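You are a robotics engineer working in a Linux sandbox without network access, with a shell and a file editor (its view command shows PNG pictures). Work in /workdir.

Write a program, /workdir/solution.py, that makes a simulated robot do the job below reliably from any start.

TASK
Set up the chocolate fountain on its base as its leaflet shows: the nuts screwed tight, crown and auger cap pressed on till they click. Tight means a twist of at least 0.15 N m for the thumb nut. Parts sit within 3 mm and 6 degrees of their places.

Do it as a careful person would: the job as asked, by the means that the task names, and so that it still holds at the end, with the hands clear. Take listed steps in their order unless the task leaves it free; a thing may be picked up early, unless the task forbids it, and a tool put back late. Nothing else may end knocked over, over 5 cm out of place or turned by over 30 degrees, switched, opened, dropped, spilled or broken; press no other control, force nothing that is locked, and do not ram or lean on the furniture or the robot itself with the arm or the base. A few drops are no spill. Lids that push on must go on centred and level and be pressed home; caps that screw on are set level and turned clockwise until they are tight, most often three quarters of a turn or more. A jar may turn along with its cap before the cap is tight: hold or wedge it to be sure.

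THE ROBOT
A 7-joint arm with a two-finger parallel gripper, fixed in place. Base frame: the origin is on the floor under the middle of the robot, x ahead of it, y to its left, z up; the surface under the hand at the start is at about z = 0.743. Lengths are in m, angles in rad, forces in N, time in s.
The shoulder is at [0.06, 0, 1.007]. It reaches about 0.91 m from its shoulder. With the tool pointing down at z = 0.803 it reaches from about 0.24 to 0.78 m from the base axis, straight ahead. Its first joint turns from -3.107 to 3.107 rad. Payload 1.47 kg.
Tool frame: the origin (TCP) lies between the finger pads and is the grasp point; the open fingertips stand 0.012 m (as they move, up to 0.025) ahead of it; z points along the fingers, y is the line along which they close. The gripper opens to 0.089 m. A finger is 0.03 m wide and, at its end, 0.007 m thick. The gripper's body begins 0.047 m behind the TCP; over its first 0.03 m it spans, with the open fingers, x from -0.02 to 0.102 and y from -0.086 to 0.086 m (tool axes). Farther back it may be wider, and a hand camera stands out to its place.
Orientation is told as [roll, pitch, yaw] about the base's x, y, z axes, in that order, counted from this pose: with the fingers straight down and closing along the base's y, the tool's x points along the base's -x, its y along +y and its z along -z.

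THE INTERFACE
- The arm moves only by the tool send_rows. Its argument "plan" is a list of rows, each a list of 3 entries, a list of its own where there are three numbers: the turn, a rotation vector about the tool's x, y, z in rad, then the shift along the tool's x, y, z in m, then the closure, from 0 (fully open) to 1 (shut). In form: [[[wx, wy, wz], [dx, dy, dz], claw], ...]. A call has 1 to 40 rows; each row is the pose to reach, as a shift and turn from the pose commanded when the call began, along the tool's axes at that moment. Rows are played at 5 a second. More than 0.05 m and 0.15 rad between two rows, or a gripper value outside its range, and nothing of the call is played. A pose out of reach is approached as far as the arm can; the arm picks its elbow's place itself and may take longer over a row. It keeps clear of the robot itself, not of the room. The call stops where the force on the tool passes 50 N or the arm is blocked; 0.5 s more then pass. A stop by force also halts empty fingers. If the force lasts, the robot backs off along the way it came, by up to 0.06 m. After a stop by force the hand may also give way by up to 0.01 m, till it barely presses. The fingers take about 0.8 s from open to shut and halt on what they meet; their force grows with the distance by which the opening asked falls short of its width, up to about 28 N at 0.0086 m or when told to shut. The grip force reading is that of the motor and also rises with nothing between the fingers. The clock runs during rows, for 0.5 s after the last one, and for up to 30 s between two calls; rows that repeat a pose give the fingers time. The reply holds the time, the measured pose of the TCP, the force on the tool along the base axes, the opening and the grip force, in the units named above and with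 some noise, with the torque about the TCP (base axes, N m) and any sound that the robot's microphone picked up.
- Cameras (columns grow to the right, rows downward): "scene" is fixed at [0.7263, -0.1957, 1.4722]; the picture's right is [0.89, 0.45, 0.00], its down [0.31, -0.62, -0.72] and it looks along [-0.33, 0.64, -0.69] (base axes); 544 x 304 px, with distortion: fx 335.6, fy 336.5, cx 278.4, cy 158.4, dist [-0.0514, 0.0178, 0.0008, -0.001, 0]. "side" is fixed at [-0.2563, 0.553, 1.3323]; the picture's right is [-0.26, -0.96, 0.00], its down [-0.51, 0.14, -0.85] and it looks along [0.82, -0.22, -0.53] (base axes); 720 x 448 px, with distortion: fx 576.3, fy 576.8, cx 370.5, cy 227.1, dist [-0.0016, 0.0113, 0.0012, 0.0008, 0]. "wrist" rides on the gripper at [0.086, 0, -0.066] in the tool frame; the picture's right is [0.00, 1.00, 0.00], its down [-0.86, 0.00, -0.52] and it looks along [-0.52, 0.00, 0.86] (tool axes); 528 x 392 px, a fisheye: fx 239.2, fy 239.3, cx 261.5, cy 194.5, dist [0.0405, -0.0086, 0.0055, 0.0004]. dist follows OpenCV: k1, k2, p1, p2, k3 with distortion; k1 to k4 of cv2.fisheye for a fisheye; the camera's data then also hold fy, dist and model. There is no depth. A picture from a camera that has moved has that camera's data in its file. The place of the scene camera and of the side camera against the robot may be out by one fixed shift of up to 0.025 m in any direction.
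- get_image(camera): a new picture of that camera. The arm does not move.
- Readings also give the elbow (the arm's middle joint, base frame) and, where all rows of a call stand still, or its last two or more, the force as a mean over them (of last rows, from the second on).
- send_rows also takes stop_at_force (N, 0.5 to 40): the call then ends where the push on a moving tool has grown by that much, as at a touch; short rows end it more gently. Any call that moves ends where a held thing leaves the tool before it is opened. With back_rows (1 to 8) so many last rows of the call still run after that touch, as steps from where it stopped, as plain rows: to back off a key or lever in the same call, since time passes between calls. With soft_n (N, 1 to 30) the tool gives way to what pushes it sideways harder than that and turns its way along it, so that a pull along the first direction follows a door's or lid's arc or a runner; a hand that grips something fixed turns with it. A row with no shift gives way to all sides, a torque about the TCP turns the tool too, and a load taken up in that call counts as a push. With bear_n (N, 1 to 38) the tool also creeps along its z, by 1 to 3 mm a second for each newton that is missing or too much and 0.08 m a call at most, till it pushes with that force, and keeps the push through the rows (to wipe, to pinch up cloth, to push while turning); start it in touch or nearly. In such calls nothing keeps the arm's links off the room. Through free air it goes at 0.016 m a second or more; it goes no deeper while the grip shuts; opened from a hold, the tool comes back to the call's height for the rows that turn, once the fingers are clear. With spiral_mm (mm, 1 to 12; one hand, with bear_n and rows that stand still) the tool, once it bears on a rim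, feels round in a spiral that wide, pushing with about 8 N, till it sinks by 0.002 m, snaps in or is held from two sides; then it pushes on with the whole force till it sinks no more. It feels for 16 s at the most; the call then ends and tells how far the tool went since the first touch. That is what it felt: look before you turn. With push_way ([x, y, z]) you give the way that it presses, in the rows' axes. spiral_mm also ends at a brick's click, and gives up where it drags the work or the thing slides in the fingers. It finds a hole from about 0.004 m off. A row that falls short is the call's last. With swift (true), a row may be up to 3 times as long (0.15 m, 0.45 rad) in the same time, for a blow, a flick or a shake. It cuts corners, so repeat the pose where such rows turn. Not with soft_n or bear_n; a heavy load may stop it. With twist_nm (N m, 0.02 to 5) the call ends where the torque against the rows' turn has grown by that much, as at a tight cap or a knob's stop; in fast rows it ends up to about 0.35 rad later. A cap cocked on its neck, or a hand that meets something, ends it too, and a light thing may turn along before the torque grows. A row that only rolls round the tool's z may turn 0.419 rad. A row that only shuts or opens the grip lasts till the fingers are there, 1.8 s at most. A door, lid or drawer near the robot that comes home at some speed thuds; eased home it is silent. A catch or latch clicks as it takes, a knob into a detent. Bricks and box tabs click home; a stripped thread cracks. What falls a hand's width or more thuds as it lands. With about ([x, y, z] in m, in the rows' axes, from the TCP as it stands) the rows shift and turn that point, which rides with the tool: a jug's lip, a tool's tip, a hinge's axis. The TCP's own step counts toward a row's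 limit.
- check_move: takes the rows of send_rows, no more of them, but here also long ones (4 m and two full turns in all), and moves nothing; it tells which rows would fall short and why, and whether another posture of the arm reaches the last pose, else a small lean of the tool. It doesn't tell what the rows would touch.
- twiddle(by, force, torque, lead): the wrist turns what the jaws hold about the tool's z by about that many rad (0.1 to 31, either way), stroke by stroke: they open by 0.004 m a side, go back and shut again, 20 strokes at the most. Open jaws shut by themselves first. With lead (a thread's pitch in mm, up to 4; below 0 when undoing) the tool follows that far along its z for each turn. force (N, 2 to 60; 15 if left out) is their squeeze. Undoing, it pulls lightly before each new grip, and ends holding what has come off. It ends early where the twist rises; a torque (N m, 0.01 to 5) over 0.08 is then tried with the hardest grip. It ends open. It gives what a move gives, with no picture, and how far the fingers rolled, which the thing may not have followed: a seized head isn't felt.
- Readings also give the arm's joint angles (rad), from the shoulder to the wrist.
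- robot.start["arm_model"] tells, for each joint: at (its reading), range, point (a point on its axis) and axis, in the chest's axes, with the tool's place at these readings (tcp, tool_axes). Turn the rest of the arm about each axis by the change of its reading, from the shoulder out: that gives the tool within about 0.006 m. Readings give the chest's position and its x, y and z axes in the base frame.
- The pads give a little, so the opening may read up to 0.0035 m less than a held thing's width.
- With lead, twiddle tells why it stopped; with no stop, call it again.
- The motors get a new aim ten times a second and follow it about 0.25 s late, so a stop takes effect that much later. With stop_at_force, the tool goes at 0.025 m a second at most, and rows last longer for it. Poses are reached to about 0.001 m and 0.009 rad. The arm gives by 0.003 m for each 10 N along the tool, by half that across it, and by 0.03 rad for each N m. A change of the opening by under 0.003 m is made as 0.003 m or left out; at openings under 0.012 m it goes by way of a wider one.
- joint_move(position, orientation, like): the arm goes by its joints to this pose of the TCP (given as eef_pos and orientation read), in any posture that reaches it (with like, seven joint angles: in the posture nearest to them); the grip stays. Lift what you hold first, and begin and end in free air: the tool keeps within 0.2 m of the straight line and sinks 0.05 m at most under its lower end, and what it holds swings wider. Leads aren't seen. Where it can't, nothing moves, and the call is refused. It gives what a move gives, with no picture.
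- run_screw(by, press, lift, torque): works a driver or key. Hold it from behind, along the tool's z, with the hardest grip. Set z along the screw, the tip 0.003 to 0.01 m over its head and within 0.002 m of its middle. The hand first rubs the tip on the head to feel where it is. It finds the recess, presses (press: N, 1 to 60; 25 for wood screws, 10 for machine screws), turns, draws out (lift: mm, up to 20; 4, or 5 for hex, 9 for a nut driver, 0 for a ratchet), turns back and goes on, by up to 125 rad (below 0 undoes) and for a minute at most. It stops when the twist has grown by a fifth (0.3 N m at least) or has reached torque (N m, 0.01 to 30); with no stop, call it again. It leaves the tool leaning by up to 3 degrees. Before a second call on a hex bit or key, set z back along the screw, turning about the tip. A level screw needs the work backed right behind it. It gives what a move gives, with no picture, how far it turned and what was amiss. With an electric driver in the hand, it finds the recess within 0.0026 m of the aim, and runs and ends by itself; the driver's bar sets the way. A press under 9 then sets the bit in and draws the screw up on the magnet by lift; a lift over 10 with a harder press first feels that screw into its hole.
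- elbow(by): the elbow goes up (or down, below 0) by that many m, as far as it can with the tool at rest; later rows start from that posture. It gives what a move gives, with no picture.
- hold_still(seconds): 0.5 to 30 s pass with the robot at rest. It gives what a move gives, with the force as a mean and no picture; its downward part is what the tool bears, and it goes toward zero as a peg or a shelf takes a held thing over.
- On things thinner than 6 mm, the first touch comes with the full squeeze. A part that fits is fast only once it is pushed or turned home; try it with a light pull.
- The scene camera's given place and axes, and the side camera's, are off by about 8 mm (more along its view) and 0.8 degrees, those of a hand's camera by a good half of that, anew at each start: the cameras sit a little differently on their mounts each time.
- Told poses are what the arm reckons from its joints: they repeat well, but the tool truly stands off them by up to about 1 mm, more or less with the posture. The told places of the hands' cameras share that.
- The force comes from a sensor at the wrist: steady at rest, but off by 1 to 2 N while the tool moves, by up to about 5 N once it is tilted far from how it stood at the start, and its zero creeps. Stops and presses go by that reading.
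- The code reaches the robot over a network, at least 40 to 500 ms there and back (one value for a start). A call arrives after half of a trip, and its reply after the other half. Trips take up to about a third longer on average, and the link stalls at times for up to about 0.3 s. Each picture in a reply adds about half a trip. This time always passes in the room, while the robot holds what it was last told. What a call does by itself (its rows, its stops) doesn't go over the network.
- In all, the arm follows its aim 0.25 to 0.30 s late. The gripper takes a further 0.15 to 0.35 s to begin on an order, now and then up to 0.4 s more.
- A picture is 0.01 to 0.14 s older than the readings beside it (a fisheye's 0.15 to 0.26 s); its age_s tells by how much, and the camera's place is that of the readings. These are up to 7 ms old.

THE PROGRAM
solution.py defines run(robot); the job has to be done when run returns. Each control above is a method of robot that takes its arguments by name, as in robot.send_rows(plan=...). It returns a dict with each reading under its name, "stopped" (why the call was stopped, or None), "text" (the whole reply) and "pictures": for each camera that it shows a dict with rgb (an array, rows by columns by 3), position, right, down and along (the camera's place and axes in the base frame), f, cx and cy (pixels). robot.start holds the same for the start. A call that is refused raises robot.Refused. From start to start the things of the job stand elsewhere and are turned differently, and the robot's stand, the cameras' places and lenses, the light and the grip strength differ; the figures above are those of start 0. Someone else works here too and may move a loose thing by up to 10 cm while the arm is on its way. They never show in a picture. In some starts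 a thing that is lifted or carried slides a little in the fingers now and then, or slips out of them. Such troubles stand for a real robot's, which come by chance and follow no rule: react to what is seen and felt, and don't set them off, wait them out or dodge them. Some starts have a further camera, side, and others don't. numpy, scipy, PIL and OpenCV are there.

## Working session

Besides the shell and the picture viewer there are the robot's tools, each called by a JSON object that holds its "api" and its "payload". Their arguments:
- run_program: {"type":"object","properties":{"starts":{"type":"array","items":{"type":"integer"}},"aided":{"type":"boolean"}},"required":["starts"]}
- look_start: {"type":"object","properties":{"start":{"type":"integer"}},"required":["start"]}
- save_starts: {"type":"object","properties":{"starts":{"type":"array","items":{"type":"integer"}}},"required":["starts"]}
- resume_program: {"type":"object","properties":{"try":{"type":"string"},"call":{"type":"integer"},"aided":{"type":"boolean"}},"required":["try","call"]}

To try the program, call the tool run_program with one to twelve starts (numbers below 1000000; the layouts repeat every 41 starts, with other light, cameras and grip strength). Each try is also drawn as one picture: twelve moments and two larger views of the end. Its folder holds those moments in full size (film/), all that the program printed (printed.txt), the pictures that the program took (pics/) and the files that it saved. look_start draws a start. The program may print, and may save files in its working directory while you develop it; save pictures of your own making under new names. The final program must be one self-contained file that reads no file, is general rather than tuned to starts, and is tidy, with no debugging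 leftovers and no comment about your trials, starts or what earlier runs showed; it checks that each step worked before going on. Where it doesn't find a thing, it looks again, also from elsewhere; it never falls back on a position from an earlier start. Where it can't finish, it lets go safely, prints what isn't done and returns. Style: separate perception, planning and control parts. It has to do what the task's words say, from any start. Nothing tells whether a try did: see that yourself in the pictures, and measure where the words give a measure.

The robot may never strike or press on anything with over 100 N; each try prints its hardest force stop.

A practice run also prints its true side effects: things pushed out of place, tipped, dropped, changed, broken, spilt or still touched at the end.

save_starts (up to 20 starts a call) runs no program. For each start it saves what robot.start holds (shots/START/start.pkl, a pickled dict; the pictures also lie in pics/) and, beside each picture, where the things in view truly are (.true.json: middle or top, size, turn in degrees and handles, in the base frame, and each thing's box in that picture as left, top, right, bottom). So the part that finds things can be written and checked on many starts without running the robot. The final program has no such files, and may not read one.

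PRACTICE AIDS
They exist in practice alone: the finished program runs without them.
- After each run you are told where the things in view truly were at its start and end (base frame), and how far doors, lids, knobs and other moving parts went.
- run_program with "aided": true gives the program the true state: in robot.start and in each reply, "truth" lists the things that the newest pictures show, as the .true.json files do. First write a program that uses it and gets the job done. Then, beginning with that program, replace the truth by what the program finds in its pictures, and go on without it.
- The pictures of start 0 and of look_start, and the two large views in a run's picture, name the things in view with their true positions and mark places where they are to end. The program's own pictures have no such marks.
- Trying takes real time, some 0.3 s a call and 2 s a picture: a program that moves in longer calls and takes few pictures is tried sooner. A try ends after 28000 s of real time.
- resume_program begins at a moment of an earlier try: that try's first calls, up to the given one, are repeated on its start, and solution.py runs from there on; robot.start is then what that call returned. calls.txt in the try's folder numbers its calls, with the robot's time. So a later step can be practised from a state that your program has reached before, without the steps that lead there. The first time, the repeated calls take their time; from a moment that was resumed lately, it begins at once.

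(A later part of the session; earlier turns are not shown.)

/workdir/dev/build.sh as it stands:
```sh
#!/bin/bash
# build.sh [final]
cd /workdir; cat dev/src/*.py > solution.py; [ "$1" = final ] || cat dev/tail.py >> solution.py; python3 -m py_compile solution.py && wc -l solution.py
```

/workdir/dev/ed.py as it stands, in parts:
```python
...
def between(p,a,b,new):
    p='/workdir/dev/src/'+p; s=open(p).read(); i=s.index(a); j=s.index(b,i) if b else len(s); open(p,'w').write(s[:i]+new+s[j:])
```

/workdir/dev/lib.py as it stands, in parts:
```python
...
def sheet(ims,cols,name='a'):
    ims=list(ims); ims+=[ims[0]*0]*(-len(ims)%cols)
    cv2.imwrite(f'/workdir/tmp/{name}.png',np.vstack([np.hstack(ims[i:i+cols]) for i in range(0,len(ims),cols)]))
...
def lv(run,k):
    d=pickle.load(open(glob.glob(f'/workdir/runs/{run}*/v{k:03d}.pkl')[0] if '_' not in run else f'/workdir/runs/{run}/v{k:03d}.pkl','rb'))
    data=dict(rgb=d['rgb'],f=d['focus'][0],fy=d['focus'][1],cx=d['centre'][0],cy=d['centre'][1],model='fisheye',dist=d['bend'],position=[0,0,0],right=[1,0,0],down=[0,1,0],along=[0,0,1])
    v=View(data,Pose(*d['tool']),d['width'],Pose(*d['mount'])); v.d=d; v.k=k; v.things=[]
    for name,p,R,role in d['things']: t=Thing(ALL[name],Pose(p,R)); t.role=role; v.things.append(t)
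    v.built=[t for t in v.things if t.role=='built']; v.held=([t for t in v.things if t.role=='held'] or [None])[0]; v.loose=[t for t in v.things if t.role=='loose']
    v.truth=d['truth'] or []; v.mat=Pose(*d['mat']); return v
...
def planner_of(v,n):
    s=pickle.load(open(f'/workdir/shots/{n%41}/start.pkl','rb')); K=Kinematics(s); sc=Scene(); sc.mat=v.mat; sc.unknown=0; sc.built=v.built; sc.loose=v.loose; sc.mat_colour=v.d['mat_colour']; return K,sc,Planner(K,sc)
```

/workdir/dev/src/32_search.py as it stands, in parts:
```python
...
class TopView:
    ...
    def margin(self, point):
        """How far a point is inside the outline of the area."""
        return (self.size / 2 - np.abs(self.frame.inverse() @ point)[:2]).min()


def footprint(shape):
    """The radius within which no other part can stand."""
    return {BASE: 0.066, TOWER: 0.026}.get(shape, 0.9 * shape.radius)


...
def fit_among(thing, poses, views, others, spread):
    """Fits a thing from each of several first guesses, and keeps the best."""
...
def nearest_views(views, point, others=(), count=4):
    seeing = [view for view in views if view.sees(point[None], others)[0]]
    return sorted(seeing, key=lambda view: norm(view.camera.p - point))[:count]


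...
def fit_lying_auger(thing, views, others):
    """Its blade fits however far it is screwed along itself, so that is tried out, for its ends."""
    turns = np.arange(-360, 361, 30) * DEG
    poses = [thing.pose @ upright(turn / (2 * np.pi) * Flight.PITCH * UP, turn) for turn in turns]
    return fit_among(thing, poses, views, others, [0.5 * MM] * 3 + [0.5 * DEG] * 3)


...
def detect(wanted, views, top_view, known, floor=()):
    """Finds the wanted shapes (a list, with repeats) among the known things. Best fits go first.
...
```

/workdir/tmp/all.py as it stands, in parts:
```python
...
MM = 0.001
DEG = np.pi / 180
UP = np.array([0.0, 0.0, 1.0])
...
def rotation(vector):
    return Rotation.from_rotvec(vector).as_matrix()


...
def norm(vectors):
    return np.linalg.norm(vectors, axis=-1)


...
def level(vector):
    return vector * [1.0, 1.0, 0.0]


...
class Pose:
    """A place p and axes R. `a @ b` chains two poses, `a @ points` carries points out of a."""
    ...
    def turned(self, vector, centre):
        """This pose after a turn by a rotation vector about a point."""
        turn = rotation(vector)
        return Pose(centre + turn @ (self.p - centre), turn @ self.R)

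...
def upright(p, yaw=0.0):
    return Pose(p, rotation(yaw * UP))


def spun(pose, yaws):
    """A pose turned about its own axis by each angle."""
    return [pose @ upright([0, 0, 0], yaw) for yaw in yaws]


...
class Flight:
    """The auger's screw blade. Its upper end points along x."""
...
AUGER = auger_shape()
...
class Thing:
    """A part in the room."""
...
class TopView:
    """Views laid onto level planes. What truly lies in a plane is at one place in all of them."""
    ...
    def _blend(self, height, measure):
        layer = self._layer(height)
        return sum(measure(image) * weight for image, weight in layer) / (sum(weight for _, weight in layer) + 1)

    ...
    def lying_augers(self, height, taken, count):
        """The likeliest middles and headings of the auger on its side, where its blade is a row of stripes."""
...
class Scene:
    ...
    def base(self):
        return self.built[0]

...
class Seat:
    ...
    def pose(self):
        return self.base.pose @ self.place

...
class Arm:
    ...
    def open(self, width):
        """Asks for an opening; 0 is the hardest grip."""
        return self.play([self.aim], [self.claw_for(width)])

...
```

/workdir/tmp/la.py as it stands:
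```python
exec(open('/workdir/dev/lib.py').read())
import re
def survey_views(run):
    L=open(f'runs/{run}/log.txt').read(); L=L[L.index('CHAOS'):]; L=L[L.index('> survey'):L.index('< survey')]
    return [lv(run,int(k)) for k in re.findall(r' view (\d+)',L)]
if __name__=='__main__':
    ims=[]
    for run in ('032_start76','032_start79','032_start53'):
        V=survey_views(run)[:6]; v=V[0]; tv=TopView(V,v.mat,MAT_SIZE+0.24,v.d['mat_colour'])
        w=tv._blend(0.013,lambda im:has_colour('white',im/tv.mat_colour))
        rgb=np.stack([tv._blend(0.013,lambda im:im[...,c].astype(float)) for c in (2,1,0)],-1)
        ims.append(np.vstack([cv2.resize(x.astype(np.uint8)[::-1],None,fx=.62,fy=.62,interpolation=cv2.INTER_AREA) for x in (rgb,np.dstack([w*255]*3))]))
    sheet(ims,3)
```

```bash
cd /workdir && cat dev/src/70_job.py
```

```text
# ======================================================================================
# The job
# ======================================================================================

LEAFLET = [SEAL, AUGER, TOWER, NUT, NUT, NUT, SCREEN, *TIERS, CROWN, CAP]
TIER_HEIGHTS = [36.3, 65.5, 93.3, 119.5]  # mm over the bowl's floor
MOST_SETBACKS = 10
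THREAD_PITCH = 1 * MM
TIGHT = 0.17  # N m, a little over what the task asks for
LEAST_STROKE = 38 * DEG


class NutDriver:
    """Turns a nut on a stud clockwise with the fingers, stroke by stroke."""

    def __init__(self, arm, nut, stud, stroke):
        self.arm, self.nut, self.stud = arm, nut, stud
        self.first, self.last = stroke
        self.height = np.clip(nut.pose.p[2] - stud.p[2], 0, 6.5 * MM)
        self.grip = GRIPS[NUT]

    def tool(self, heading, sunk=0.0):
        return self.stud @ upright(max(self.height - sunk, 0) * UP, heading) @ next(self.grip.variants())

    @property
    def heading(self):
        return wrap(heading_of(self.stud.R.T @ self.arm.aim.R[:, 1]) + np.pi / 2)

    def arc(self, end, step):
        """Tool poses from the present heading to another; clockwise, they follow the thread."""
        start = self.heading
        return [self.tool(heading, max(start - heading, 0) / (2 * np.pi) * THREAD_PITCH)
                for heading in np.linspace(start, end, int(abs(end - start) / step) + 2)[1:]]

    def go_back(self, shut):
        """Lets go of the nut, goes back to the start of the stroke, and may take it anew."""
        arm, opened = self.arm, self.arm.claw_for(self.grip.release)
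        poses = [arm.aim] + self.arc(self.first, 20 * DEG) + [self.tool(self.first)] * 3
        if not arm.play(poses, [opened] * (len(poses) - 1) + [1.0 if shut else opened], swift=True):
            raise Trouble(f"the hand was stopped at a thumb nut: {arm.stopped}")
        if shut and not self.grip.holds(arm.width):
            raise Trouble("the thumb nut is not on its stud")

    def drive(self):
        arm, unloaded, turned = self.arm, self.arm.force, 0.0
        due = 2 * np.pi * (self.height / THREAD_PITCH + 1.5)
        while turned < due + 4 * np.pi:
            self.go_back(shut=True)
            arm.give_way(unloaded)
            poses = self.arc(self.last, 8 * DEG)
            free = arm.play(poses + poses[-1:], twist_nm=0.2)
            if free:
                arm.give_way(unloaded)
            angle = max(self.first - self.heading, 0)
            turned += max(angle, 20 * DEG)
            self.height = max(self.height - angle / (2 * np.pi) * THREAD_PITCH, 0)
            self.nut.pose = self.stud.shifted(self.height * UP)
            if (not free or turned > due) and self.tighten():
                arm.open(self.grip.release)
                arm.play(self.arc((self.first + self.last) / 2, 7 * DEG))
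                return
        raise Trouble("a thumb nut does not get tight")

    def tighten(self):
        """Turns on in small steps and measures the twist; tells whether the nut bore enough."""
        arm = self.arm
        self.go_back(shut=False)
        arm.rest(1.0)
        unloaded, twists = arm.twist_about(self.stud.p), []
        arm.open(0)
        for pose in self.arc(max(self.last, self.first - 36 * DEG), 3 * DEG):
            arm.play([pose] * 3)
            twists.append(arm.twist_about(self.stud.p) - unloaded)
            if sum(twists[-3:]) / 3 > 1.35 * TIGHT or arm.stopped:
                break
        return sum(sorted(twists)[-3:]) / 3 >= TIGHT


class Job(Worker):
    """The leaflet's steps: each part is fetched, put on its seat, made fast and checked."""

    def __init__(self, robot):
        super().__init__(robot)
        self.left = list(LEAFLET)
        self.open_studs = list(STUD_HEADINGS)
        self.home = None  # where the base stood before it was turned
        self.seat = None  # of the part in work
        self.placed = None  # that part, once it has been let go on its seat
        self.lost_over_seat = False  # whether it last left the hand over its seat
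        self.clicks = 0  # how many had been heard before it was put on
        self.setbacks = 0  # how often it has gone wrong

    def run(self):
        while self.left:
            try:
                if self.setbacks:
                    self.recover(afresh=self.setbacks % 2 == 0)
                self.fit_next()
                self.setbacks = 0
            except Trouble as trouble:
                self.setbacks += 1
                if self.setbacks > MOST_SETBACKS:
                    raise
                print(f"Once more: {trouble}.")

    def fit_next(self):
        shape, scene = self.left[0], self.scene
        if not self.placed and not self.held and (scene.stale or not scene.find(shape)):
            self.survey(self.left)
            self.placed = self.seat and self.fallen_onto(self.seat)
        if not self.placed:
            self.seat = self.seat_for(shape)
            if self.held and not self.suits(self.seat):
                self.put_down()
            if not self.held:
                self.fetch(self.seat)
            self.put_on(self.seat)
        thing, seat = self.placed, self.seat
        self.make_fast(thing, seat)
        if not self.sits(thing, seat):
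            raise Trouble(f"the {shape.name} does not sit right")
        thing.pose, self.placed, self.seat = seat.pose, None, None
        self.grasps, self.lost_over_seat = [], False
        scene.loose.remove(thing)
        scene.built.append(thing)
        self.left.pop(0)
        if shape is NUT:
            self.open_studs.remove(seat.stud)

    # -- after a setback

    def recover(self, afresh):
        """Gets the hand free and looks again. With `afresh`, the part is taken anew."""
        scene = self.scene
        self.arm.rest(1.0)
        if self.held and self.arm.width > EMPTY:
            self.lift_clear()
            seen = self.still_holds()
            self.refind_fountain()
            if afresh or not seen:
                self.put_down()
            if not seen:
                scene.loose = []
            return
        if self.seat and (self.held or self.placed):
            place = self.held_pose().p if self.held else self.seat.pose.p
            self.lost_over_seat = norm(level(place - self.seat.pose.p)) < 0.04
        self.held = None
        self.arm.open(self.arm.width + 6 * MM)
        self.rise(0.06)
        if self.placed:
            self.refind_fountain()
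            if self.sits(self.placed, self.seat) or self.seat.is_under(self.placed):
                if afresh and self.placed.shape is not NUT and not self.seat.holds(self.placed):
                    self.placed = None
                return
        self.placed, scene.loose = None, []

    def fallen_onto(self, seat):
        """The part for a seat, if it has ended up there after all."""
        scene = self.scene
        if self.lost_over_seat and seat.shape in scene.missing(self.left):
            thing = Thing(seat.shape, seat.pose)
            scene.loose.append(thing)
            if not self.sits(thing, seat) and not seat.is_under(thing):
                scene.loose.remove(thing)
        return next((thing for thing in scene.find(seat.shape) if seat.is_under(thing) and not thing.toppled), None)

    def withdraw(self):
        """Sets down what the hand still holds, and takes the hand clear."""
        if self.held:
            with contextlib.suppress(Trouble):
                self.lift_clear()
                self.put_down()
        if self.held:
            self.arm.advance(-0.4 * UP)
        self.arm.open(self.arm.width + 6 * MM)
        self.rise(0.08)

    def still_holds(self):
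        try:
            self.check_held()
        except Trouble:
            return False
        return True

    # -- putting a part on

    def seat_for(self, shape):
        base = self.scene.base
        if shape is SEAL:
            return Seat(base, shape, 0, [30], slack=13)
        if shape is AUGER:
            return Seat(base, shape, 10, [30], leeway=42 * DEG)
        if shape is TOWER:
            return Seat(base, shape, -0.5, [PIN_TOP + 8, 25], period=shape.period)
        if shape is NUT:
            return self.nut_seat(self.reachable_stud())
        if shape is SCREEN:
            if self.home:
                self.turn_base_back()
                self.home = None
            return Seat(base, shape, 0, [PIN_TOP + 14, 30])
        if shape in TIERS:
            return Seat(base, shape, TIER_HEIGHTS[TIERS.index(shape)], [PIN_TOP + 8])
        return Seat(base, shape, 149 if shape is CROWN else 157.3, [PIN_TOP + 6], slack=5)

    def fetch(self, seat):
        """Takes the part for a seat.

        What hems it in is set aside first, and so is the part itself till it can be gripped as it has to be.
        """
        for _ in range(5):
            things = self.scene.find(seat.shape)
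            if not things:
                raise Trouble(f"the {seat.shape.name} is not to be found")
            thing = self.planner.first_to_take(things)
            toppled = thing.toppled
            self.pick(thing, seat if thing in things and seat.shape is not NUT else None)
            if norm(level(thing.pose.p - seat.base.pose.p)) < BASE.radius:
                self.lift_clear()
            if self.suits(seat):
                return
            self.put_down()
            if toppled or thing.toppled or self.scene.stale:
                self.survey(self.left)
        raise Trouble(f"the {seat.shape.name} cannot be gripped as it has to be")

    def suits(self, seat):
        """Whether the hand holds the part for a seat, and so that it can put it on."""
        if self.held.shape is not seat.shape or self.held.toppled and seat.shape in SMALL:
            return False
        if seat.shape is NUT:
            lean_off = righting_lean(self.in_hand.axis) - GRIPS[NUT].leans[0]
            return abs(lean_off) < 7 * DEG and self.arm.width < GRIPS[NUT].width + 1 * MM
        return self.planner.turn_for(seat, self.in_hand, self.held) is not None

    def put_on(self, seat):
        """Lowers the held part onto its seat and lets go."""
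        self.clicks = self.arm.clicks
        if seat.shape is NUT:
            return self.start_nut(seat)
        seat.turn(self.planner.turn_for(seat, self.in_hand, self.held))
        self.bring(seat)
        if seat.shape is AUGER:
            self.feel_square(seat)
        self.lower_to(seat, -2 * MM, seat.slack + 2 * MM, DEG * np.array([0, 2, -2] if seat.shape is TOWER else [0]))
        self.placed = self.release()

    def feel_square(self, seat):
        """Turns the auger till it sinks onto the shaft's square, and on to the middle of its play."""
        arm, axis = self.arm, seat.pose.p
        self.lower_to(seat, 3 * MM, 10 * MM)
        arm.move(arm.aim.shifted(-2.5 * MM * UP))
        for angle in (-48 * DEG, 100 * DEG):
            if arm.turn_to_stop(axis, angle, 0.12):
                break
        first = arm.pose
        if not arm.turn_to_stop(axis, -np.sign(angle) * 35 * DEG, 0.12):
            raise Trouble("the auger does not take the shaft")
        arm.move(arm.aim.toward(first, 0.5), turn=3 * DEG)
        seat.turn(wrap(self.held_pose().yaw - seat.pose.yaw))

    def make_fast(self, thing, seat):
        if thing.shape is SEAL:
            self.press_seal(seat)
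        elif thing.shape is NUT:
            self.screw_down(thing, seat)
        elif thing.shape is CROWN:
            self.click_on(thing, seat, 17 * MM)
        elif thing.shape is CAP:
            self.click_on(thing, seat, CAP.top + 2 * MM)

    def press_seal(self, seat):
        """Pushes the seal down its shaft. Where it jams, it is eased and pushed anew a little elsewhere."""
        top = seat.pose @ (SEAL.top * UP)
        for k, limit in enumerate((22, 25, 28)):
            point = top + 13 * MM * UP + SEARCH[(3 * self.setbacks + k) % 7]
            if self.press(point, limit + self.setbacks, lambda: self.fingertip_height() < top[2] + 0.2 * MM):
                break
        self.rise(0.03)
        self.arm.open(0.04)

    def click_on(self, thing, seat, height):
        """Presses a part down, with the fingertips that high on it, till it clicks.

        After a setback the fingertips are set a little elsewhere.
        """
        if self.arm.clicks > self.clicks:
            return
        self.check_fountain([self.look()], [thing])
        thing.pose = seat.pose
        self.press(seat.pose @ (height * UP + SEARCH[self.setbacks]), 43, lambda: self.arm.clicks > self.clicks,
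                   in_funnel=thing.shape is CROWN)
        self.rise(0.025)
        self.arm.open(0.07)
        if self.arm.clicks == self.clicks:
            raise Trouble(f"the {thing.shape.name} did not click")

    # -- the nuts

    def nut_seat(self, stud):
        return Seat(self.scene.base, NUT, 4, [23], stud=stud)

    def stroke_at(self, pose):
        first, last = self.planner.stroke(pose)
        return first - last

    def start_nut(self, seat):
        """Sets the held nut on its stud and turns it a little, so that the thread takes."""
        arm = self.arm
        first, last = self.planner.stroke(seat.pose)
        seat.turn((first + last) / 2 - heading_of(self.in_hand.inverse().R[:, 1]) - np.pi / 2)
        self.bring(seat)
        self.lower_to(seat, 4 * MM, 4.5 * MM)
        arm.turn_to_stop(seat.pose.p, (last - first) / 2, 0.2)
        self.placed = self.release(rise=0)

    def screw_down(self, nut, seat):
        stud = self.nut_seat(seat.stud).pose.shifted(level(nut.pose.p - seat.pose.p))
        if self.stroke_at(stud) < 12 * DEG:
            raise Trouble("the hand has no room to turn a thumb nut")
        driver = NutDriver(self.arm, nut, stud, self.planner.stroke(stud))
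        middle = driver.tool((driver.first + driver.last) / 2)
        if self.arm.pose.p[2] > middle.p[2] + 0.01:
            self.travel(middle.shifted(0.025 * UP), driver.grip.release)
            if self.arm.advance(-0.025 * UP):
                raise Trouble("the fingers met something on their way to a thumb nut")
        driver.drive()
        self.rise(0.025)

    def reachable_stud(self):
        """A stud without a nut at which the hand has room to turn. The base is turned if need be."""
        for attempt in range(4):
            stud = max(self.open_studs, key=lambda stud: self.stroke_at(self.nut_seat(stud).pose))
            pose, base = self.nut_seat(stud).pose, self.scene.base.pose
            if self.stroke_at(pose) >= LEAST_STROKE:
                return stud
            self.home = self.home or base
            place = self.home.p - 0.025 * direction(self.arm.kinematics.outward(base.p))
            trusts = (0.3, 1) if attempt else (1,)  # how much of the slide toward the robot is counted on
            for trust, angle in itertools.product(trusts, sorted(np.arange(-100, 101, 10) * DEG, key=abs)):
                moved = pose.turned(angle * UP, base.p).shifted(trust * (place - base.p))
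                if self.stroke_at(moved) > 1.4 * LEAST_STROKE:
                    self.turn_base(angle, place)
                    break
        raise Trouble("a stud is out of reach")

    def turn_base(self, angle, place):
        """Pinches the bowl's rim and draws the base round; it lags a little behind the fingers."""
        arm = self.arm
        if self.held:
            self.put_down()
        (before, *tools, after), end = self.planner.rim_path(angle + 3.5 * DEG * np.sign(angle), place)
        self.travel(before, RIM_OPENING)
        if arm.advance(tools[0].p - before.p, 5, 5 * MM):
            arm.move(before)
            raise Trouble("the fingers met something at the bowl's rim")
        arm.open(0)
        if arm.width > EMPTY:
            arm.play([pose for a, b in itertools.pairwise(tools) for pose in line(a, b, 5 * MM, 2.5 * DEG)] + tools[-1:])
            carry(self.scene.built, end)
        arm.open(RIM_OPENING)
        arm.move(arm.aim.shifted(-0.04 * arm.aim.axis), 0.01)
        self.refind_fountain()

    def turn_base_back(self):
        """Brings the base back home, or as much nearer as the hand needs to stand upright over it."""
        home, shoulder = self.home, self.arm.kinematics.shoulder
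        outward = level(home.p - shoulder)
        nearer = np.clip(norm(outward) - UPRIGHT_REACH, 0, 0.028)
        for _ in range(4):
            base = self.scene.base.pose
            angle = wrap(home.yaw - base.yaw)
            too_far = norm(level(base.p - shoulder)) > max(norm(outward) - nearer, UPRIGHT_REACH) + 0.01
            if abs(angle) < 15 * DEG and norm(home.p - base.p) < max(0.03, nearer + 0.012) and not too_far:
                return
            self.turn_base(angle, home.p - nearer * unit(outward))


def run(robot):
    job = Job(robot)
    try:
        job.run()
    except Trouble as trouble:
        print(f"Stopped: {trouble}. Not done: {', '.join(shape.name for shape in job.left)}.")
    with contextlib.suppress(Trouble):
        job.withdraw()
```

```bash
cd /workdir && timeout 500 python3 tmp/la4.py 2>&1 | head -30
```

```text
033_start79 truth [0.468, 0.418, 0.836] 98 [] 8s
033_start75 truth [0.626, 0.335, 0.833] 85 [(array([592.69, 342.61, 830.32]), 97, np.float64(0.38))] 9s
  lean 28 righting 69 at [ 2.99 -1.41 93.76] turn 3.665191429188092
032_start76 truth [0.573, 0.068, 0.756] 90 [(array([572.91,  67.54, 756.24]), 89, np.float64(0.45))] 11s
032_start53 truth [0.558, 0.453, 0.756] 90 [(array([557.96, 454.05, 757.9 ]), 92, np.float64(0.43))] 10s
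032_start71 truth [0.344, 0.462, 0.824] 0 [] 5s
```

View /workdir/tmp/a.png

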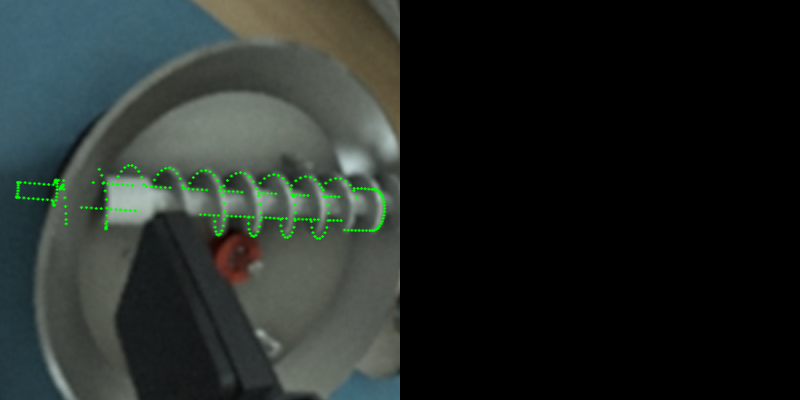

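```bash
cd /workdir && cat > tmp/la5.py <<'E'
exec(open('/workdir/tmp/la.py').read().split("if __name__")[0])
ims=[]
for run in ('033_start79','033_start75'):
    V=survey_views(run)[:6]; w=lv(run,V[-1].k+7); w.loose=w.loose or lv(run,V[0].k-1).loose
    w.loose=[t for t in w.loose if t.shape is not AUGER]; w.built=w.built[:2]; K,sc,P=planner_of(w,0)
    tr=[x for u in V for x in u.truth if 'auger' in x['name'] and 'cap' not in x['name']][0]
    print(run,tr['centre'],tr['tilt'],sc.base.pose.p)
    for size in (.15,.22):
        tv=TopView(V,Pose(sc.base.pose.p),np.array([size,size]),sc.mat_colour,sc.built)
        for h in (13,19,25):
            print(size,h,[(np.round(p*1e3),round(a/DEG)) for p,a in tv.lying_augers(h*MM,[],2)])
    for h in (13,19,25):
        rgb=np.stack([tv._blend(h*MM,lambda im:im[...,c].astype(float)) for c in (2,1,0)],-1)
        ims.append(cv2.resize(rgb.astype(np.uint8)[::-1],None,fx=1.8,fy=1.8))
sheet(ims,3)
E
timeout 500 python3 tmp/la5.py 2>&1 | head -30
```

```text
033_start79 [0.468, 0.418, 0.836] 98 [0.46 0.38 0.82]
0.15 13 [(array([432., 356., 828.]), 40), (array([487., 400., 828.]), 145)]
0.15 19 [(array([451., 406., 834.]), 105), (array([441., 445., 834.]), 105)]
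0.15 25 [(array([411., 424., 840.]), 125), (array([499., 383., 840.]), 5)]
0.22 13 [(array([504., 388., 828.]), 145), (array([420., 386., 828.]), 0)]
0.22 19 [(array([427., 375., 834.]), 0), (array([452., 418., 834.]), 100)]
0.22 25 [(array([481., 381., 840.]), 0), (array([419., 363., 840.]), 20)]
033_start75 [0.626, 0.335, 0.833] 85 [0.61 0.31 0.81]
0.15 13 [(array([617., 331., 828.]), 165), (array([582., 285., 828.]), 50)]
0.15 19 [(array([577., 344., 834.]), 155), (array([573., 289., 834.]), 55)]
0.15 25 [(array([621., 330., 840.]), 160), (array([582., 343., 840.]), 165)]
0.22 13 [(array([640., 324., 828.]), 165), (array([680., 314., 828.]), 165)]
0.22 19 [(array([653., 288., 834.]), 155), (array([567., 319., 834.]), 15)]
0.22 25 [(array([621., 330., 840.]), 160), (array([660., 315., 840.]), 160)]
```

View /workdir/tmp/a.png

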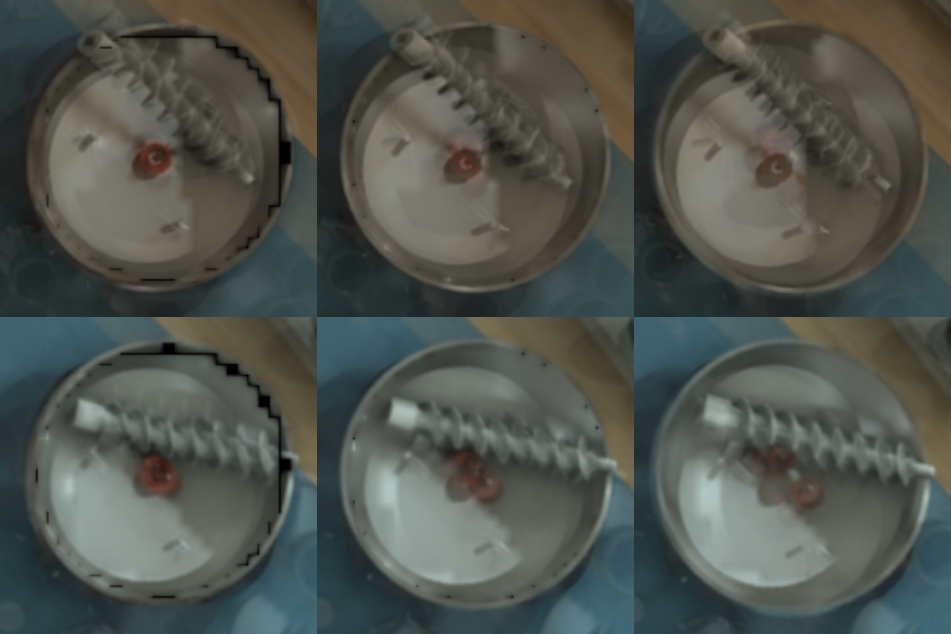

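```bash
cd /workdir && cp -r dev/src dev/src_033 && cat > tmp/e1.py <<'E'
exec(open('dev/ed.py').read())
between('32_search.py','    def lying_augers(','    def margin(','''    def lying_augers(self, height, taken, count):
        """The likeliest middles and headings of the auger on its side, where its blade is a row of stripes."""
        offsets = self.CELL * (np.arange(-56, 57) + 1j * np.arange(-56, 57)[:, None])
        free = np.ones(self.ground.shape[:2], np.float32)
        for thing in taken:
            free[norm(level(self.ground - thing.pose.p)) < 1.15 * footprint(thing.shape)] = 0

        def stripes(image, heading):
            shade = np.log(image[..., 0] + np.float32(20))
            ripple = free * np.tanh((shade - cv2.GaussianBlur(shade, (0, 0), 0.4 * Flight.PITCH / self.CELL)) / 0.1)
            local = offsets * np.exp(-1j * heading)
            bar = (np.abs(local.real) < (Flight.TOP - Flight.BOTTOM) / 2) & (np.abs(local.imag) < 0.6 * Flight.RADIUS)
            return np.hypot(*(cv2.filter2D(ripple, -1, bar * wave(2 * np.pi * local.real / Flight.PITCH),
                                           borderType=cv2.BORDER_CONSTANT) for wave in (np.cos, np.sin)))

        headings = np.arange(0, 180, 5) * DEG
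        scores = [self._blend(height, lambda image: stripes(image, heading)) for heading in headings]
        score, best = np.max(scores, 0).ravel(), np.argmax(scores, 0).ravel()
        places = self.ground.reshape(-1, 3) + height * UP
        for _ in range(count):
            k = score.argmax()
            yield places[k], self.frame.yaw + headings[best[k]]
            score[norm(places - places[k]) < 0.04] = -1

''')
E
python3 tmp/e1.py; grep -n "def margin" -B3 dev/src/32_search.py | head; cat dev/ed.py; timeout 500 python3 tmp/la5.py 2>&1 | head -30
```

```text
107-            yield places[k], self.frame.yaw + headings[best[k]]
108-            score[norm(places - places[k]) < 0.04] = -1
109-
110:    def margin(self, point):
def sub(p,a,b):
    p='/workdir/dev/src/'+p; s=open(p).read(); assert s.count(a)==1,(p,a,s.count(a)); open(p,'w').write(s.replace(a,b))
def between(p,a,b,new):
    p='/workdir/dev/src/'+p; s=open(p).read(); i=s.index(a); j=s.index(b,i) if b else len(s); open(p,'w').write(s[:i]+new+s[j:])
033_start79 [0.468, 0.418, 0.836] 98 [0.46 0.38 0.82]
0.15 13 [(array([497., 393., 828.]), 145), (array([444., 395., 828.]), 150)]
0.15 19 [(array([505., 381., 834.]), 145), (array([479., 425., 834.]), 120)]
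0.15 25 [(array([500., 386., 840.]), 155), (array([437., 424., 840.]), 145)]
0.22 13 [(array([497., 393., 828.]), 145), (array([460., 420., 828.]), 95)]
0.22 19 [(array([477., 426., 834.]), 120), (array([411., 384., 834.]), 0)]
0.22 25 [(array([470., 428., 840.]), 120), (array([407., 381., 840.]), 0)]
033_start75 [0.626, 0.335, 0.833] 85 [0.61 0.31 0.81]
0.15 13 [(array([647., 344., 828.]), 170), (array([603., 346., 828.]), 175)]
0.15 19 [(array([633., 329., 834.]), 165), (array([595., 340., 834.]), 165)]
0.15 25 [(array([622., 330., 840.]), 160), (array([661., 316., 840.]), 160)]
0.22 13 [(array([647., 344., 828.]), 170), (array([681., 318., 828.]), 170)]
0.22 19 [(array([650., 320., 834.]), 160), (array([698., 311., 834.]), 170)]
0.22 25 [(array([622., 330., 840.]), 160), (array([662., 315., 840.]), 160)]
```

```bash
cd /workdir && cat > tmp/e2.py <<'E'
exec(open('dev/ed.py').read())
between('32_search.py','def fit_lying_auger(','def detect(','''def fit_lying_auger(thing, views, others, reach=1):
    """Its blade fits either way round and however far it is screwed along itself, so that is tried out for its ends.

    `reach` is the number of turns either way.
    """
    reversed_ = thing.pose.turned(np.pi * thing.pose.R[:, 0], thing.middle)
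    poses = [pose @ upright(turn * Flight.PITCH * UP, 2 * np.pi * turn)
             for pose in (thing.pose, reversed_) for turn in np.linspace(-reach, reach, 20 * reach + 1)]
    return fit_among(thing, poses, views, others, [0.5 * MM] * 3 + [0.5 * DEG] * 3)


def find_lying_auger(views, on_mat, in_bowl, things):
    """A list with the auger, if it is seen on its side in one of two top views. It may lie aslant."""
    guesses = [*on_mat.lying_augers(Flight.RADIUS, things, 3), *in_bowl.lying_augers(Flight.RADIUS + 6 * MM, [], 3)]
    found = []
    for middle, heading in guesses:
        near = nearest_views(views, middle, things)
        axes = [rotation((heading + DEG * aside) * UP) @ rotation([0, DEG * tilt, 0])
                for aside in (-16, -8, 0, 8, 16) for tilt in (82, 90, 98)]
        poses = [pose for R in axes for pose in spun(Pose(middle - R @ AUGER.middle, R), DEG * np.arange(0, 360, 90))]
        thing = Thing(AUGER, poses[0])
        if fit_among(thing, poses, near, things, [3 * MM, 3 * MM, 2.5 * MM, 2.5 * DEG, 2.5 * DEG, 3 * DEG]) > 0.2:
            thing.share = fit_lying_auger(thing, near, things, 3)
            found.append(thing)
    return [thing for thing in sorted(found, key=lambda thing: -thing.share)[:1] if thing.share > 0.3]


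''')
E
python3 tmp/e2.py; timeout 550 python3 tmp/la4.py 2>&1 | head -30
```

```text
033_start79 truth [0.468, 0.418, 0.836] 98 [(array([472.39, 414.92, 835.83]), 98, np.float64(0.53))] 31s
  lean 28 righting 70 at [ 1.91 -0.05 67.82] turn 5.061454830783555
033_start75 truth [0.626, 0.335, 0.833] 85 [(array([627.02, 333.5 , 832.96]), 84, np.float64(0.49))] 32s
  lean 0 righting 84 at [ -0.01  -0.13 108.05] turn 4.1887902047863905
032_start76 truth [0.573, 0.068, 0.756] 90 [(array([572.13,  67.89, 754.95]), 92, np.float64(0.48))] 35s
032_start53 truth [0.558, 0.453, 0.756] 90 [(array([557.58, 453.6 , 757.84]), 91, np.float64(0.42))] 36s
032_start71 truth [0.344, 0.462, 0.824] 0 [] 13s
```

View /workdir/tmp/a.png

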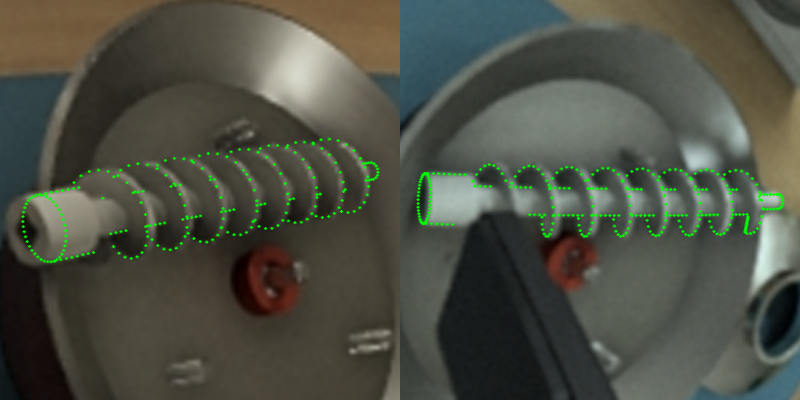

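```bash
cd /workdir && cat dev/chaos.sh; tail -45 solution.py; cat dev/L | head -20; cat dev/T | head -20
```

```text
#!/bin/bash
# chaos.sh "{'auger':1}" stop setbacks seed
cd /workdir; dev/build.sh; echo "CHAOS=$1; CHAOS_STOP=$2; CHAOS_SETBACKS=$3; CHAOS_SEED=${4:-0}" >> solution.py; cat dev/tail_chaos.py >> solution.py; python3 -m py_compile solution.py
for _n in('refit','fit_held','fit_seated'): _wrapf(_n,lambda t,*a:_fmt(t))
_ig=is_gone
def is_gone(t,*a):
    r=_ig(t,*a)
    if r: _log('= GONE',_fmt(t))
    return r
_wrapf('fit_fountain',lambda b,*a:_fmt(b[0]))
_wrap(Worker,'survey',lambda s,*a:_fmt(s.scene.things)+' mount '+str(np.r_[(CAMERA_MOUNT.inverse()@s.mount).p,rotation_vector((CAMERA_MOUNT.inverse()@s.mount).R)]*1e3))
_wrap(Worker,'lower_to',lambda s,seat,*a:'h %.1f'%(s.height_over(seat)*1e3))
_wrap(NutDriver,'tighten',lambda s,*a:'h%.1f '%(s.height*1e3)+str(np.round(np.array(_S['tw'][1:])-_S['tw'][0],2).tolist()+(_S['tw'].clear() or [])))
_S['tw']=[]; _ta=Arm.twist_about
def _ta2(s,p): r=_ta(s,p); _S['tw'].append(r); return r
Arm.twist_about=_ta2
for _n in('come_down','close_on','put_down','travel','untangle','pick','bring','release','press','sits','refind_fountain','lift_clear'): _wrap(Worker,_n)
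for _n in [n for n in vars(Job) if n.startswith(('turn_base','screw_down','recover','feel_','click_on','fallen_','withdraw'))]: _wrap(Job,_n)
_wrap(Job,'fit_next',lambda s:'DONE '+str(13-len(s.left)))
_run=run
def run(robot):
    try: _run(_Robot(robot))
    except Exception: _log(traceback.format_exc()); print(traceback.format_exc()[-200:])
    print('time',_S['t'],'calls',_S['n'],'views',len(_S['views']))
CHAOS={'auger':1}; CHAOS_STOP=2; CHAOS_SETBACKS=4; CHAOS_SEED=0

# ---- practice only: lets chosen parts fall in mid-carry, to exercise the recovery
_C={'rng':None,'done':set(),'picked':None}
_travel=Worker.travel; _pick=Worker.pick; _fit_next=Job.fit_next
def _pick2(s,thing,seat):
    _pick(s,thing,seat); _C['picked']=thing
def _travel2(s,goal,width=None):
    if _C['rng'] is None: _C['rng']=np.random.default_rng(int(s.arm.robot.start['pictures']['wrist']['rgb'].sum())+CHAOS_SEED)
    key=(s.held.shape.name,len(s.left)) if s.held else None
    if s.held and s.held is _C['picked'] and key not in _C['done'] and s.held.shape is s.left[0]:
        _C['done'].add(key)
        if _C['rng'].random()<CHAOS.get(key[0],0):
            arm=s.arm; s.held.pose=s.held_pose()
            poses=s.planner.route(arm.aim,arm.joints,goal,arm.width,s.held)
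            k=min(int(_C['rng'].uniform(0.3,1.05)*min(len(poses)-3,16)),len(poses)-3); claw=arm.claw
            arm.play(poses[:k+3],[claw]*k+[arm.claw_for(arm.width+0.012)]*3); arm.rest(1.5)
            _log('CHAOS',key,k,'of',len(poses)); print('chaos',key[0],k,len(poses))
            arm.play([arm.aim],[claw]); arm.dropped=True; s.check_load()
    return _travel(s,goal,width)
def _fit_next2(s):
    if 13-len(s.left)>=CHAOS_STOP or s.setbacks>CHAOS_SETBACKS: print('chaos stop at',13-len(s.left)); s.left=[]; return
    _fit_next(s)
Worker.pick=_pick2; Worker.travel=_travel2; Job.fit_next=_fit_next2
#!/bin/bash
# L run [from to] : log without robot calls ; with from/to: all lines of those call numbers
f=$(ls -d /workdir/runs/$1* | head -1)/log.txt
if [ -z "$2" ]; then grep -vE '^ *[0-9]+ +[0-9.]+ +(\. |view|[<>] travel|< (bring|release|pick))' $f | cut -c1-${W:-200} | sed 's/  */ /g'
else awk -v a=$2 -v b=${3:-99999} '$1>=a && $1<=b' $f | cut -c1-${W:-200} | sed 's/  */ /g'; fi
#!/bin/bash
# T run n start... : n lines before each trouble
r=$1; n=$2; shift; shift
for s in "$@"; do echo "== $s"; grep -vE '^ *[0-9]+ +[0-9.]+ +(\. |view|[<>] (travel|recover|lower_to|lift_clear|refind)|< (bring|release|pick)|> (survey|sits|fit_next))' /workdir/runs/${r}_start$s/log.txt | sed 's/  */ /g; s/ cpu[0-9]*//; s/<[a-z ]*\[[^>]*> -> //; s/ [0-9.]* \([=<>T]\)/ \1/' | grep -B$n TROUBLE | grep -v '^--' | cut -c1-${W:-130}; done 2>&1 | head -${H:-90}
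```

```bash
cd /workdir && dev/chaos.sh "{'auger':1}" 2 4 0
```

```text
2552 solution.py
```

{"api": "run_program", "payload": {"starts": [79,75], "aided": true}}

```text
start 79: the program ran to its end; ended at 453 s after 182 calls; force stops 0; side effects: none; picture: runs/034_start79/film.png
truly, at the start (base frame, m): fountain base middle [0.465, 0.384, 0.791], turned -45.0 degrees; shaft seal middle [0.276, 0.31, 0.748], turned 44.0 degrees; fountain auger middle [0.309, 0.426, 0.824], turned -45.0 degrees; fountain tower middle [0.35, 0.573, 0.822], turned 32.0 degrees; crumb screen middle [0.182, 0.404, 0.755], turned -45.0 degrees; largest tier middle [0.642, 0.239, 0.756], turned -45.0 degrees; large tier middle [0.486, 0.043, 0.756], turned 89.0 degrees; small tier middle [0.513, 0.204, 0.756], turned -45.0 degrees; smallest tier middle [0.401, 0.24, 0.756], turned -43.0 degrees; thumb nut middle [0.233, 0.23, 0.748], turned -51.0 degrees; thumb nut middle [0.575, 0.144, 0.751], turned 110.0 degrees; thumb nut middle [0.607, 0.094, 0.75], turned -137.0 degrees; fountain crown middle [0.321, 0.166, 0.754], turned -10.0 degrees; auger cap middle [0.409, 0.131, 0.757], turned -43.0 degrees
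truly, at the end (base frame, m): fountain base middle [0.465, 0.384, 0.791], turned -45.0 degrees; shaft seal middle [0.465, 0.384, 0.82], turned 28.0 degrees; fountain auger middle [0.464, 0.384, 0.906], turned 134.0 degrees; fountain tower middle [0.35, 0.573, 0.822], turned 32.0 degrees; crumb screen middle [0.182, 0.404, 0.755], turned -45.0 degrees; largest tier middle [0.642, 0.239, 0.756], turned -45.0 degrees; large tier middle [0.486, 0.043, 0.756], turned 89.0 degrees; small tier middle [0.513, 0.204, 0.756], turned -45.0 degrees; smallest tier middle [0.401, 0.24, 0.756], turned -43.0 degrees; thumb nut middle [0.233, 0.23, 0.748], turned -51.0 degrees; thumb nut middle [0.575, 0.144, 0.751], turned 110.0 degrees; thumb nut middle [0.607, 0.094, 0.75], turned -137.0 degrees; fountain crown middle [0.321, 0.166, 0.754], turned -10.0 degrees; auger cap middle [0.409, 0.131, 0.757], turned -43.0 degrees; chocolate fountain leaflet middle [0.741, 0.541, 0.873], turned -45.0 degrees
chaos auger 4 9
Once more: the auger left the fingers.
Once more: the auger is not to be found.
chaos stop at 2
time 452.6 calls 182 views 38

start 75: the program ran to its end; ended at 627 s after 267 calls; force stops 0; side effects: none; picture: runs/034_start75/film.png
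truly, at the start (base frame, m): fountain base middle [0.606, 0.313, 0.791], turned -45.0 degrees; shaft seal middle [0.381, 0.191, 0.748], turned 40.0 degrees; fountain auger middle [0.451, 0.356, 0.824], turned -45.0 degrees; fountain tower middle [0.466, 0.486, 0.822], turned -24.0 degrees; crumb screen middle [0.315, 0.306, 0.755], turned -23.0 degrees; largest tier middle [0.784, 0.202, 0.756], turned -122.0 degrees; large tier middle [0.634, 0.007, 0.756], turned -45.0 degrees; small tier middle [0.655, 0.133, 0.756], turned -45.0 degrees; smallest tier middle [0.454, 0.233, 0.756], turned 35.0 degrees; thumb nut middle [0.401, 0.399, 0.751], turned -166.0 degrees; thumb nut middle [0.437, 0.101, 0.75], turned -8.0 degrees; thumb nut middle [0.576, 0.107, 0.751], turned 54.0 degrees; fountain crown middle [0.711, 0.066, 0.754], turned 39.0 degrees; auger cap middle [0.551, 0.187, 0.757], turned 78.0 degrees; lantern cell middle [0.72, -0.084, 0.774], turned -45.0 degrees
truly, at the end (base frame, m): fountain base middle [0.606, 0.313, 0.791], turned -45.0 degrees; shaft seal middle [0.606, 0.313, 0.82], turned 36.0 degrees; fountain auger middle [0.463, 0.288, 0.756], turned -140.0 degrees; fountain tower middle [0.466, 0.486, 0.822], turned -24.0 degrees; crumb screen middle [0.315, 0.306, 0.755], turned -23.0 degrees; largest tier middle [0.784, 0.202, 0.756], turned -122.0 degrees; large tier middle [0.634, 0.007, 0.756], turned -45.0 degrees; small tier middle [0.655, 0.133, 0.756], turned -45.0 degrees; smallest tier middle [0.452, 0.231, 0.756], turned 34.0 degrees; thumb nut middle [0.401, 0.399, 0.751], turned -166.0 degrees; thumb nut middle [0.437, 0.101, 0.75], turned -8.0 degrees; thumb nut middle [0.576, 0.107, 0.751], turned 54.0 degrees; fountain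 crown middle [0.711, 0.066, 0.754], turned 39.0 degrees; auger cap middle [0.551, 0.187, 0.757], turned 78.0 degrees
chaos auger 4 9
Once more: the auger left the fingers.
Once more: the auger has slid in the fingers.
Once more: a tall part is no longer where it was.
Once more: the fountain is not seen where it was.
Once more: a tall part is no longer where it was.
chaos stop at 1
time 626.9 calls 267 views 48
```

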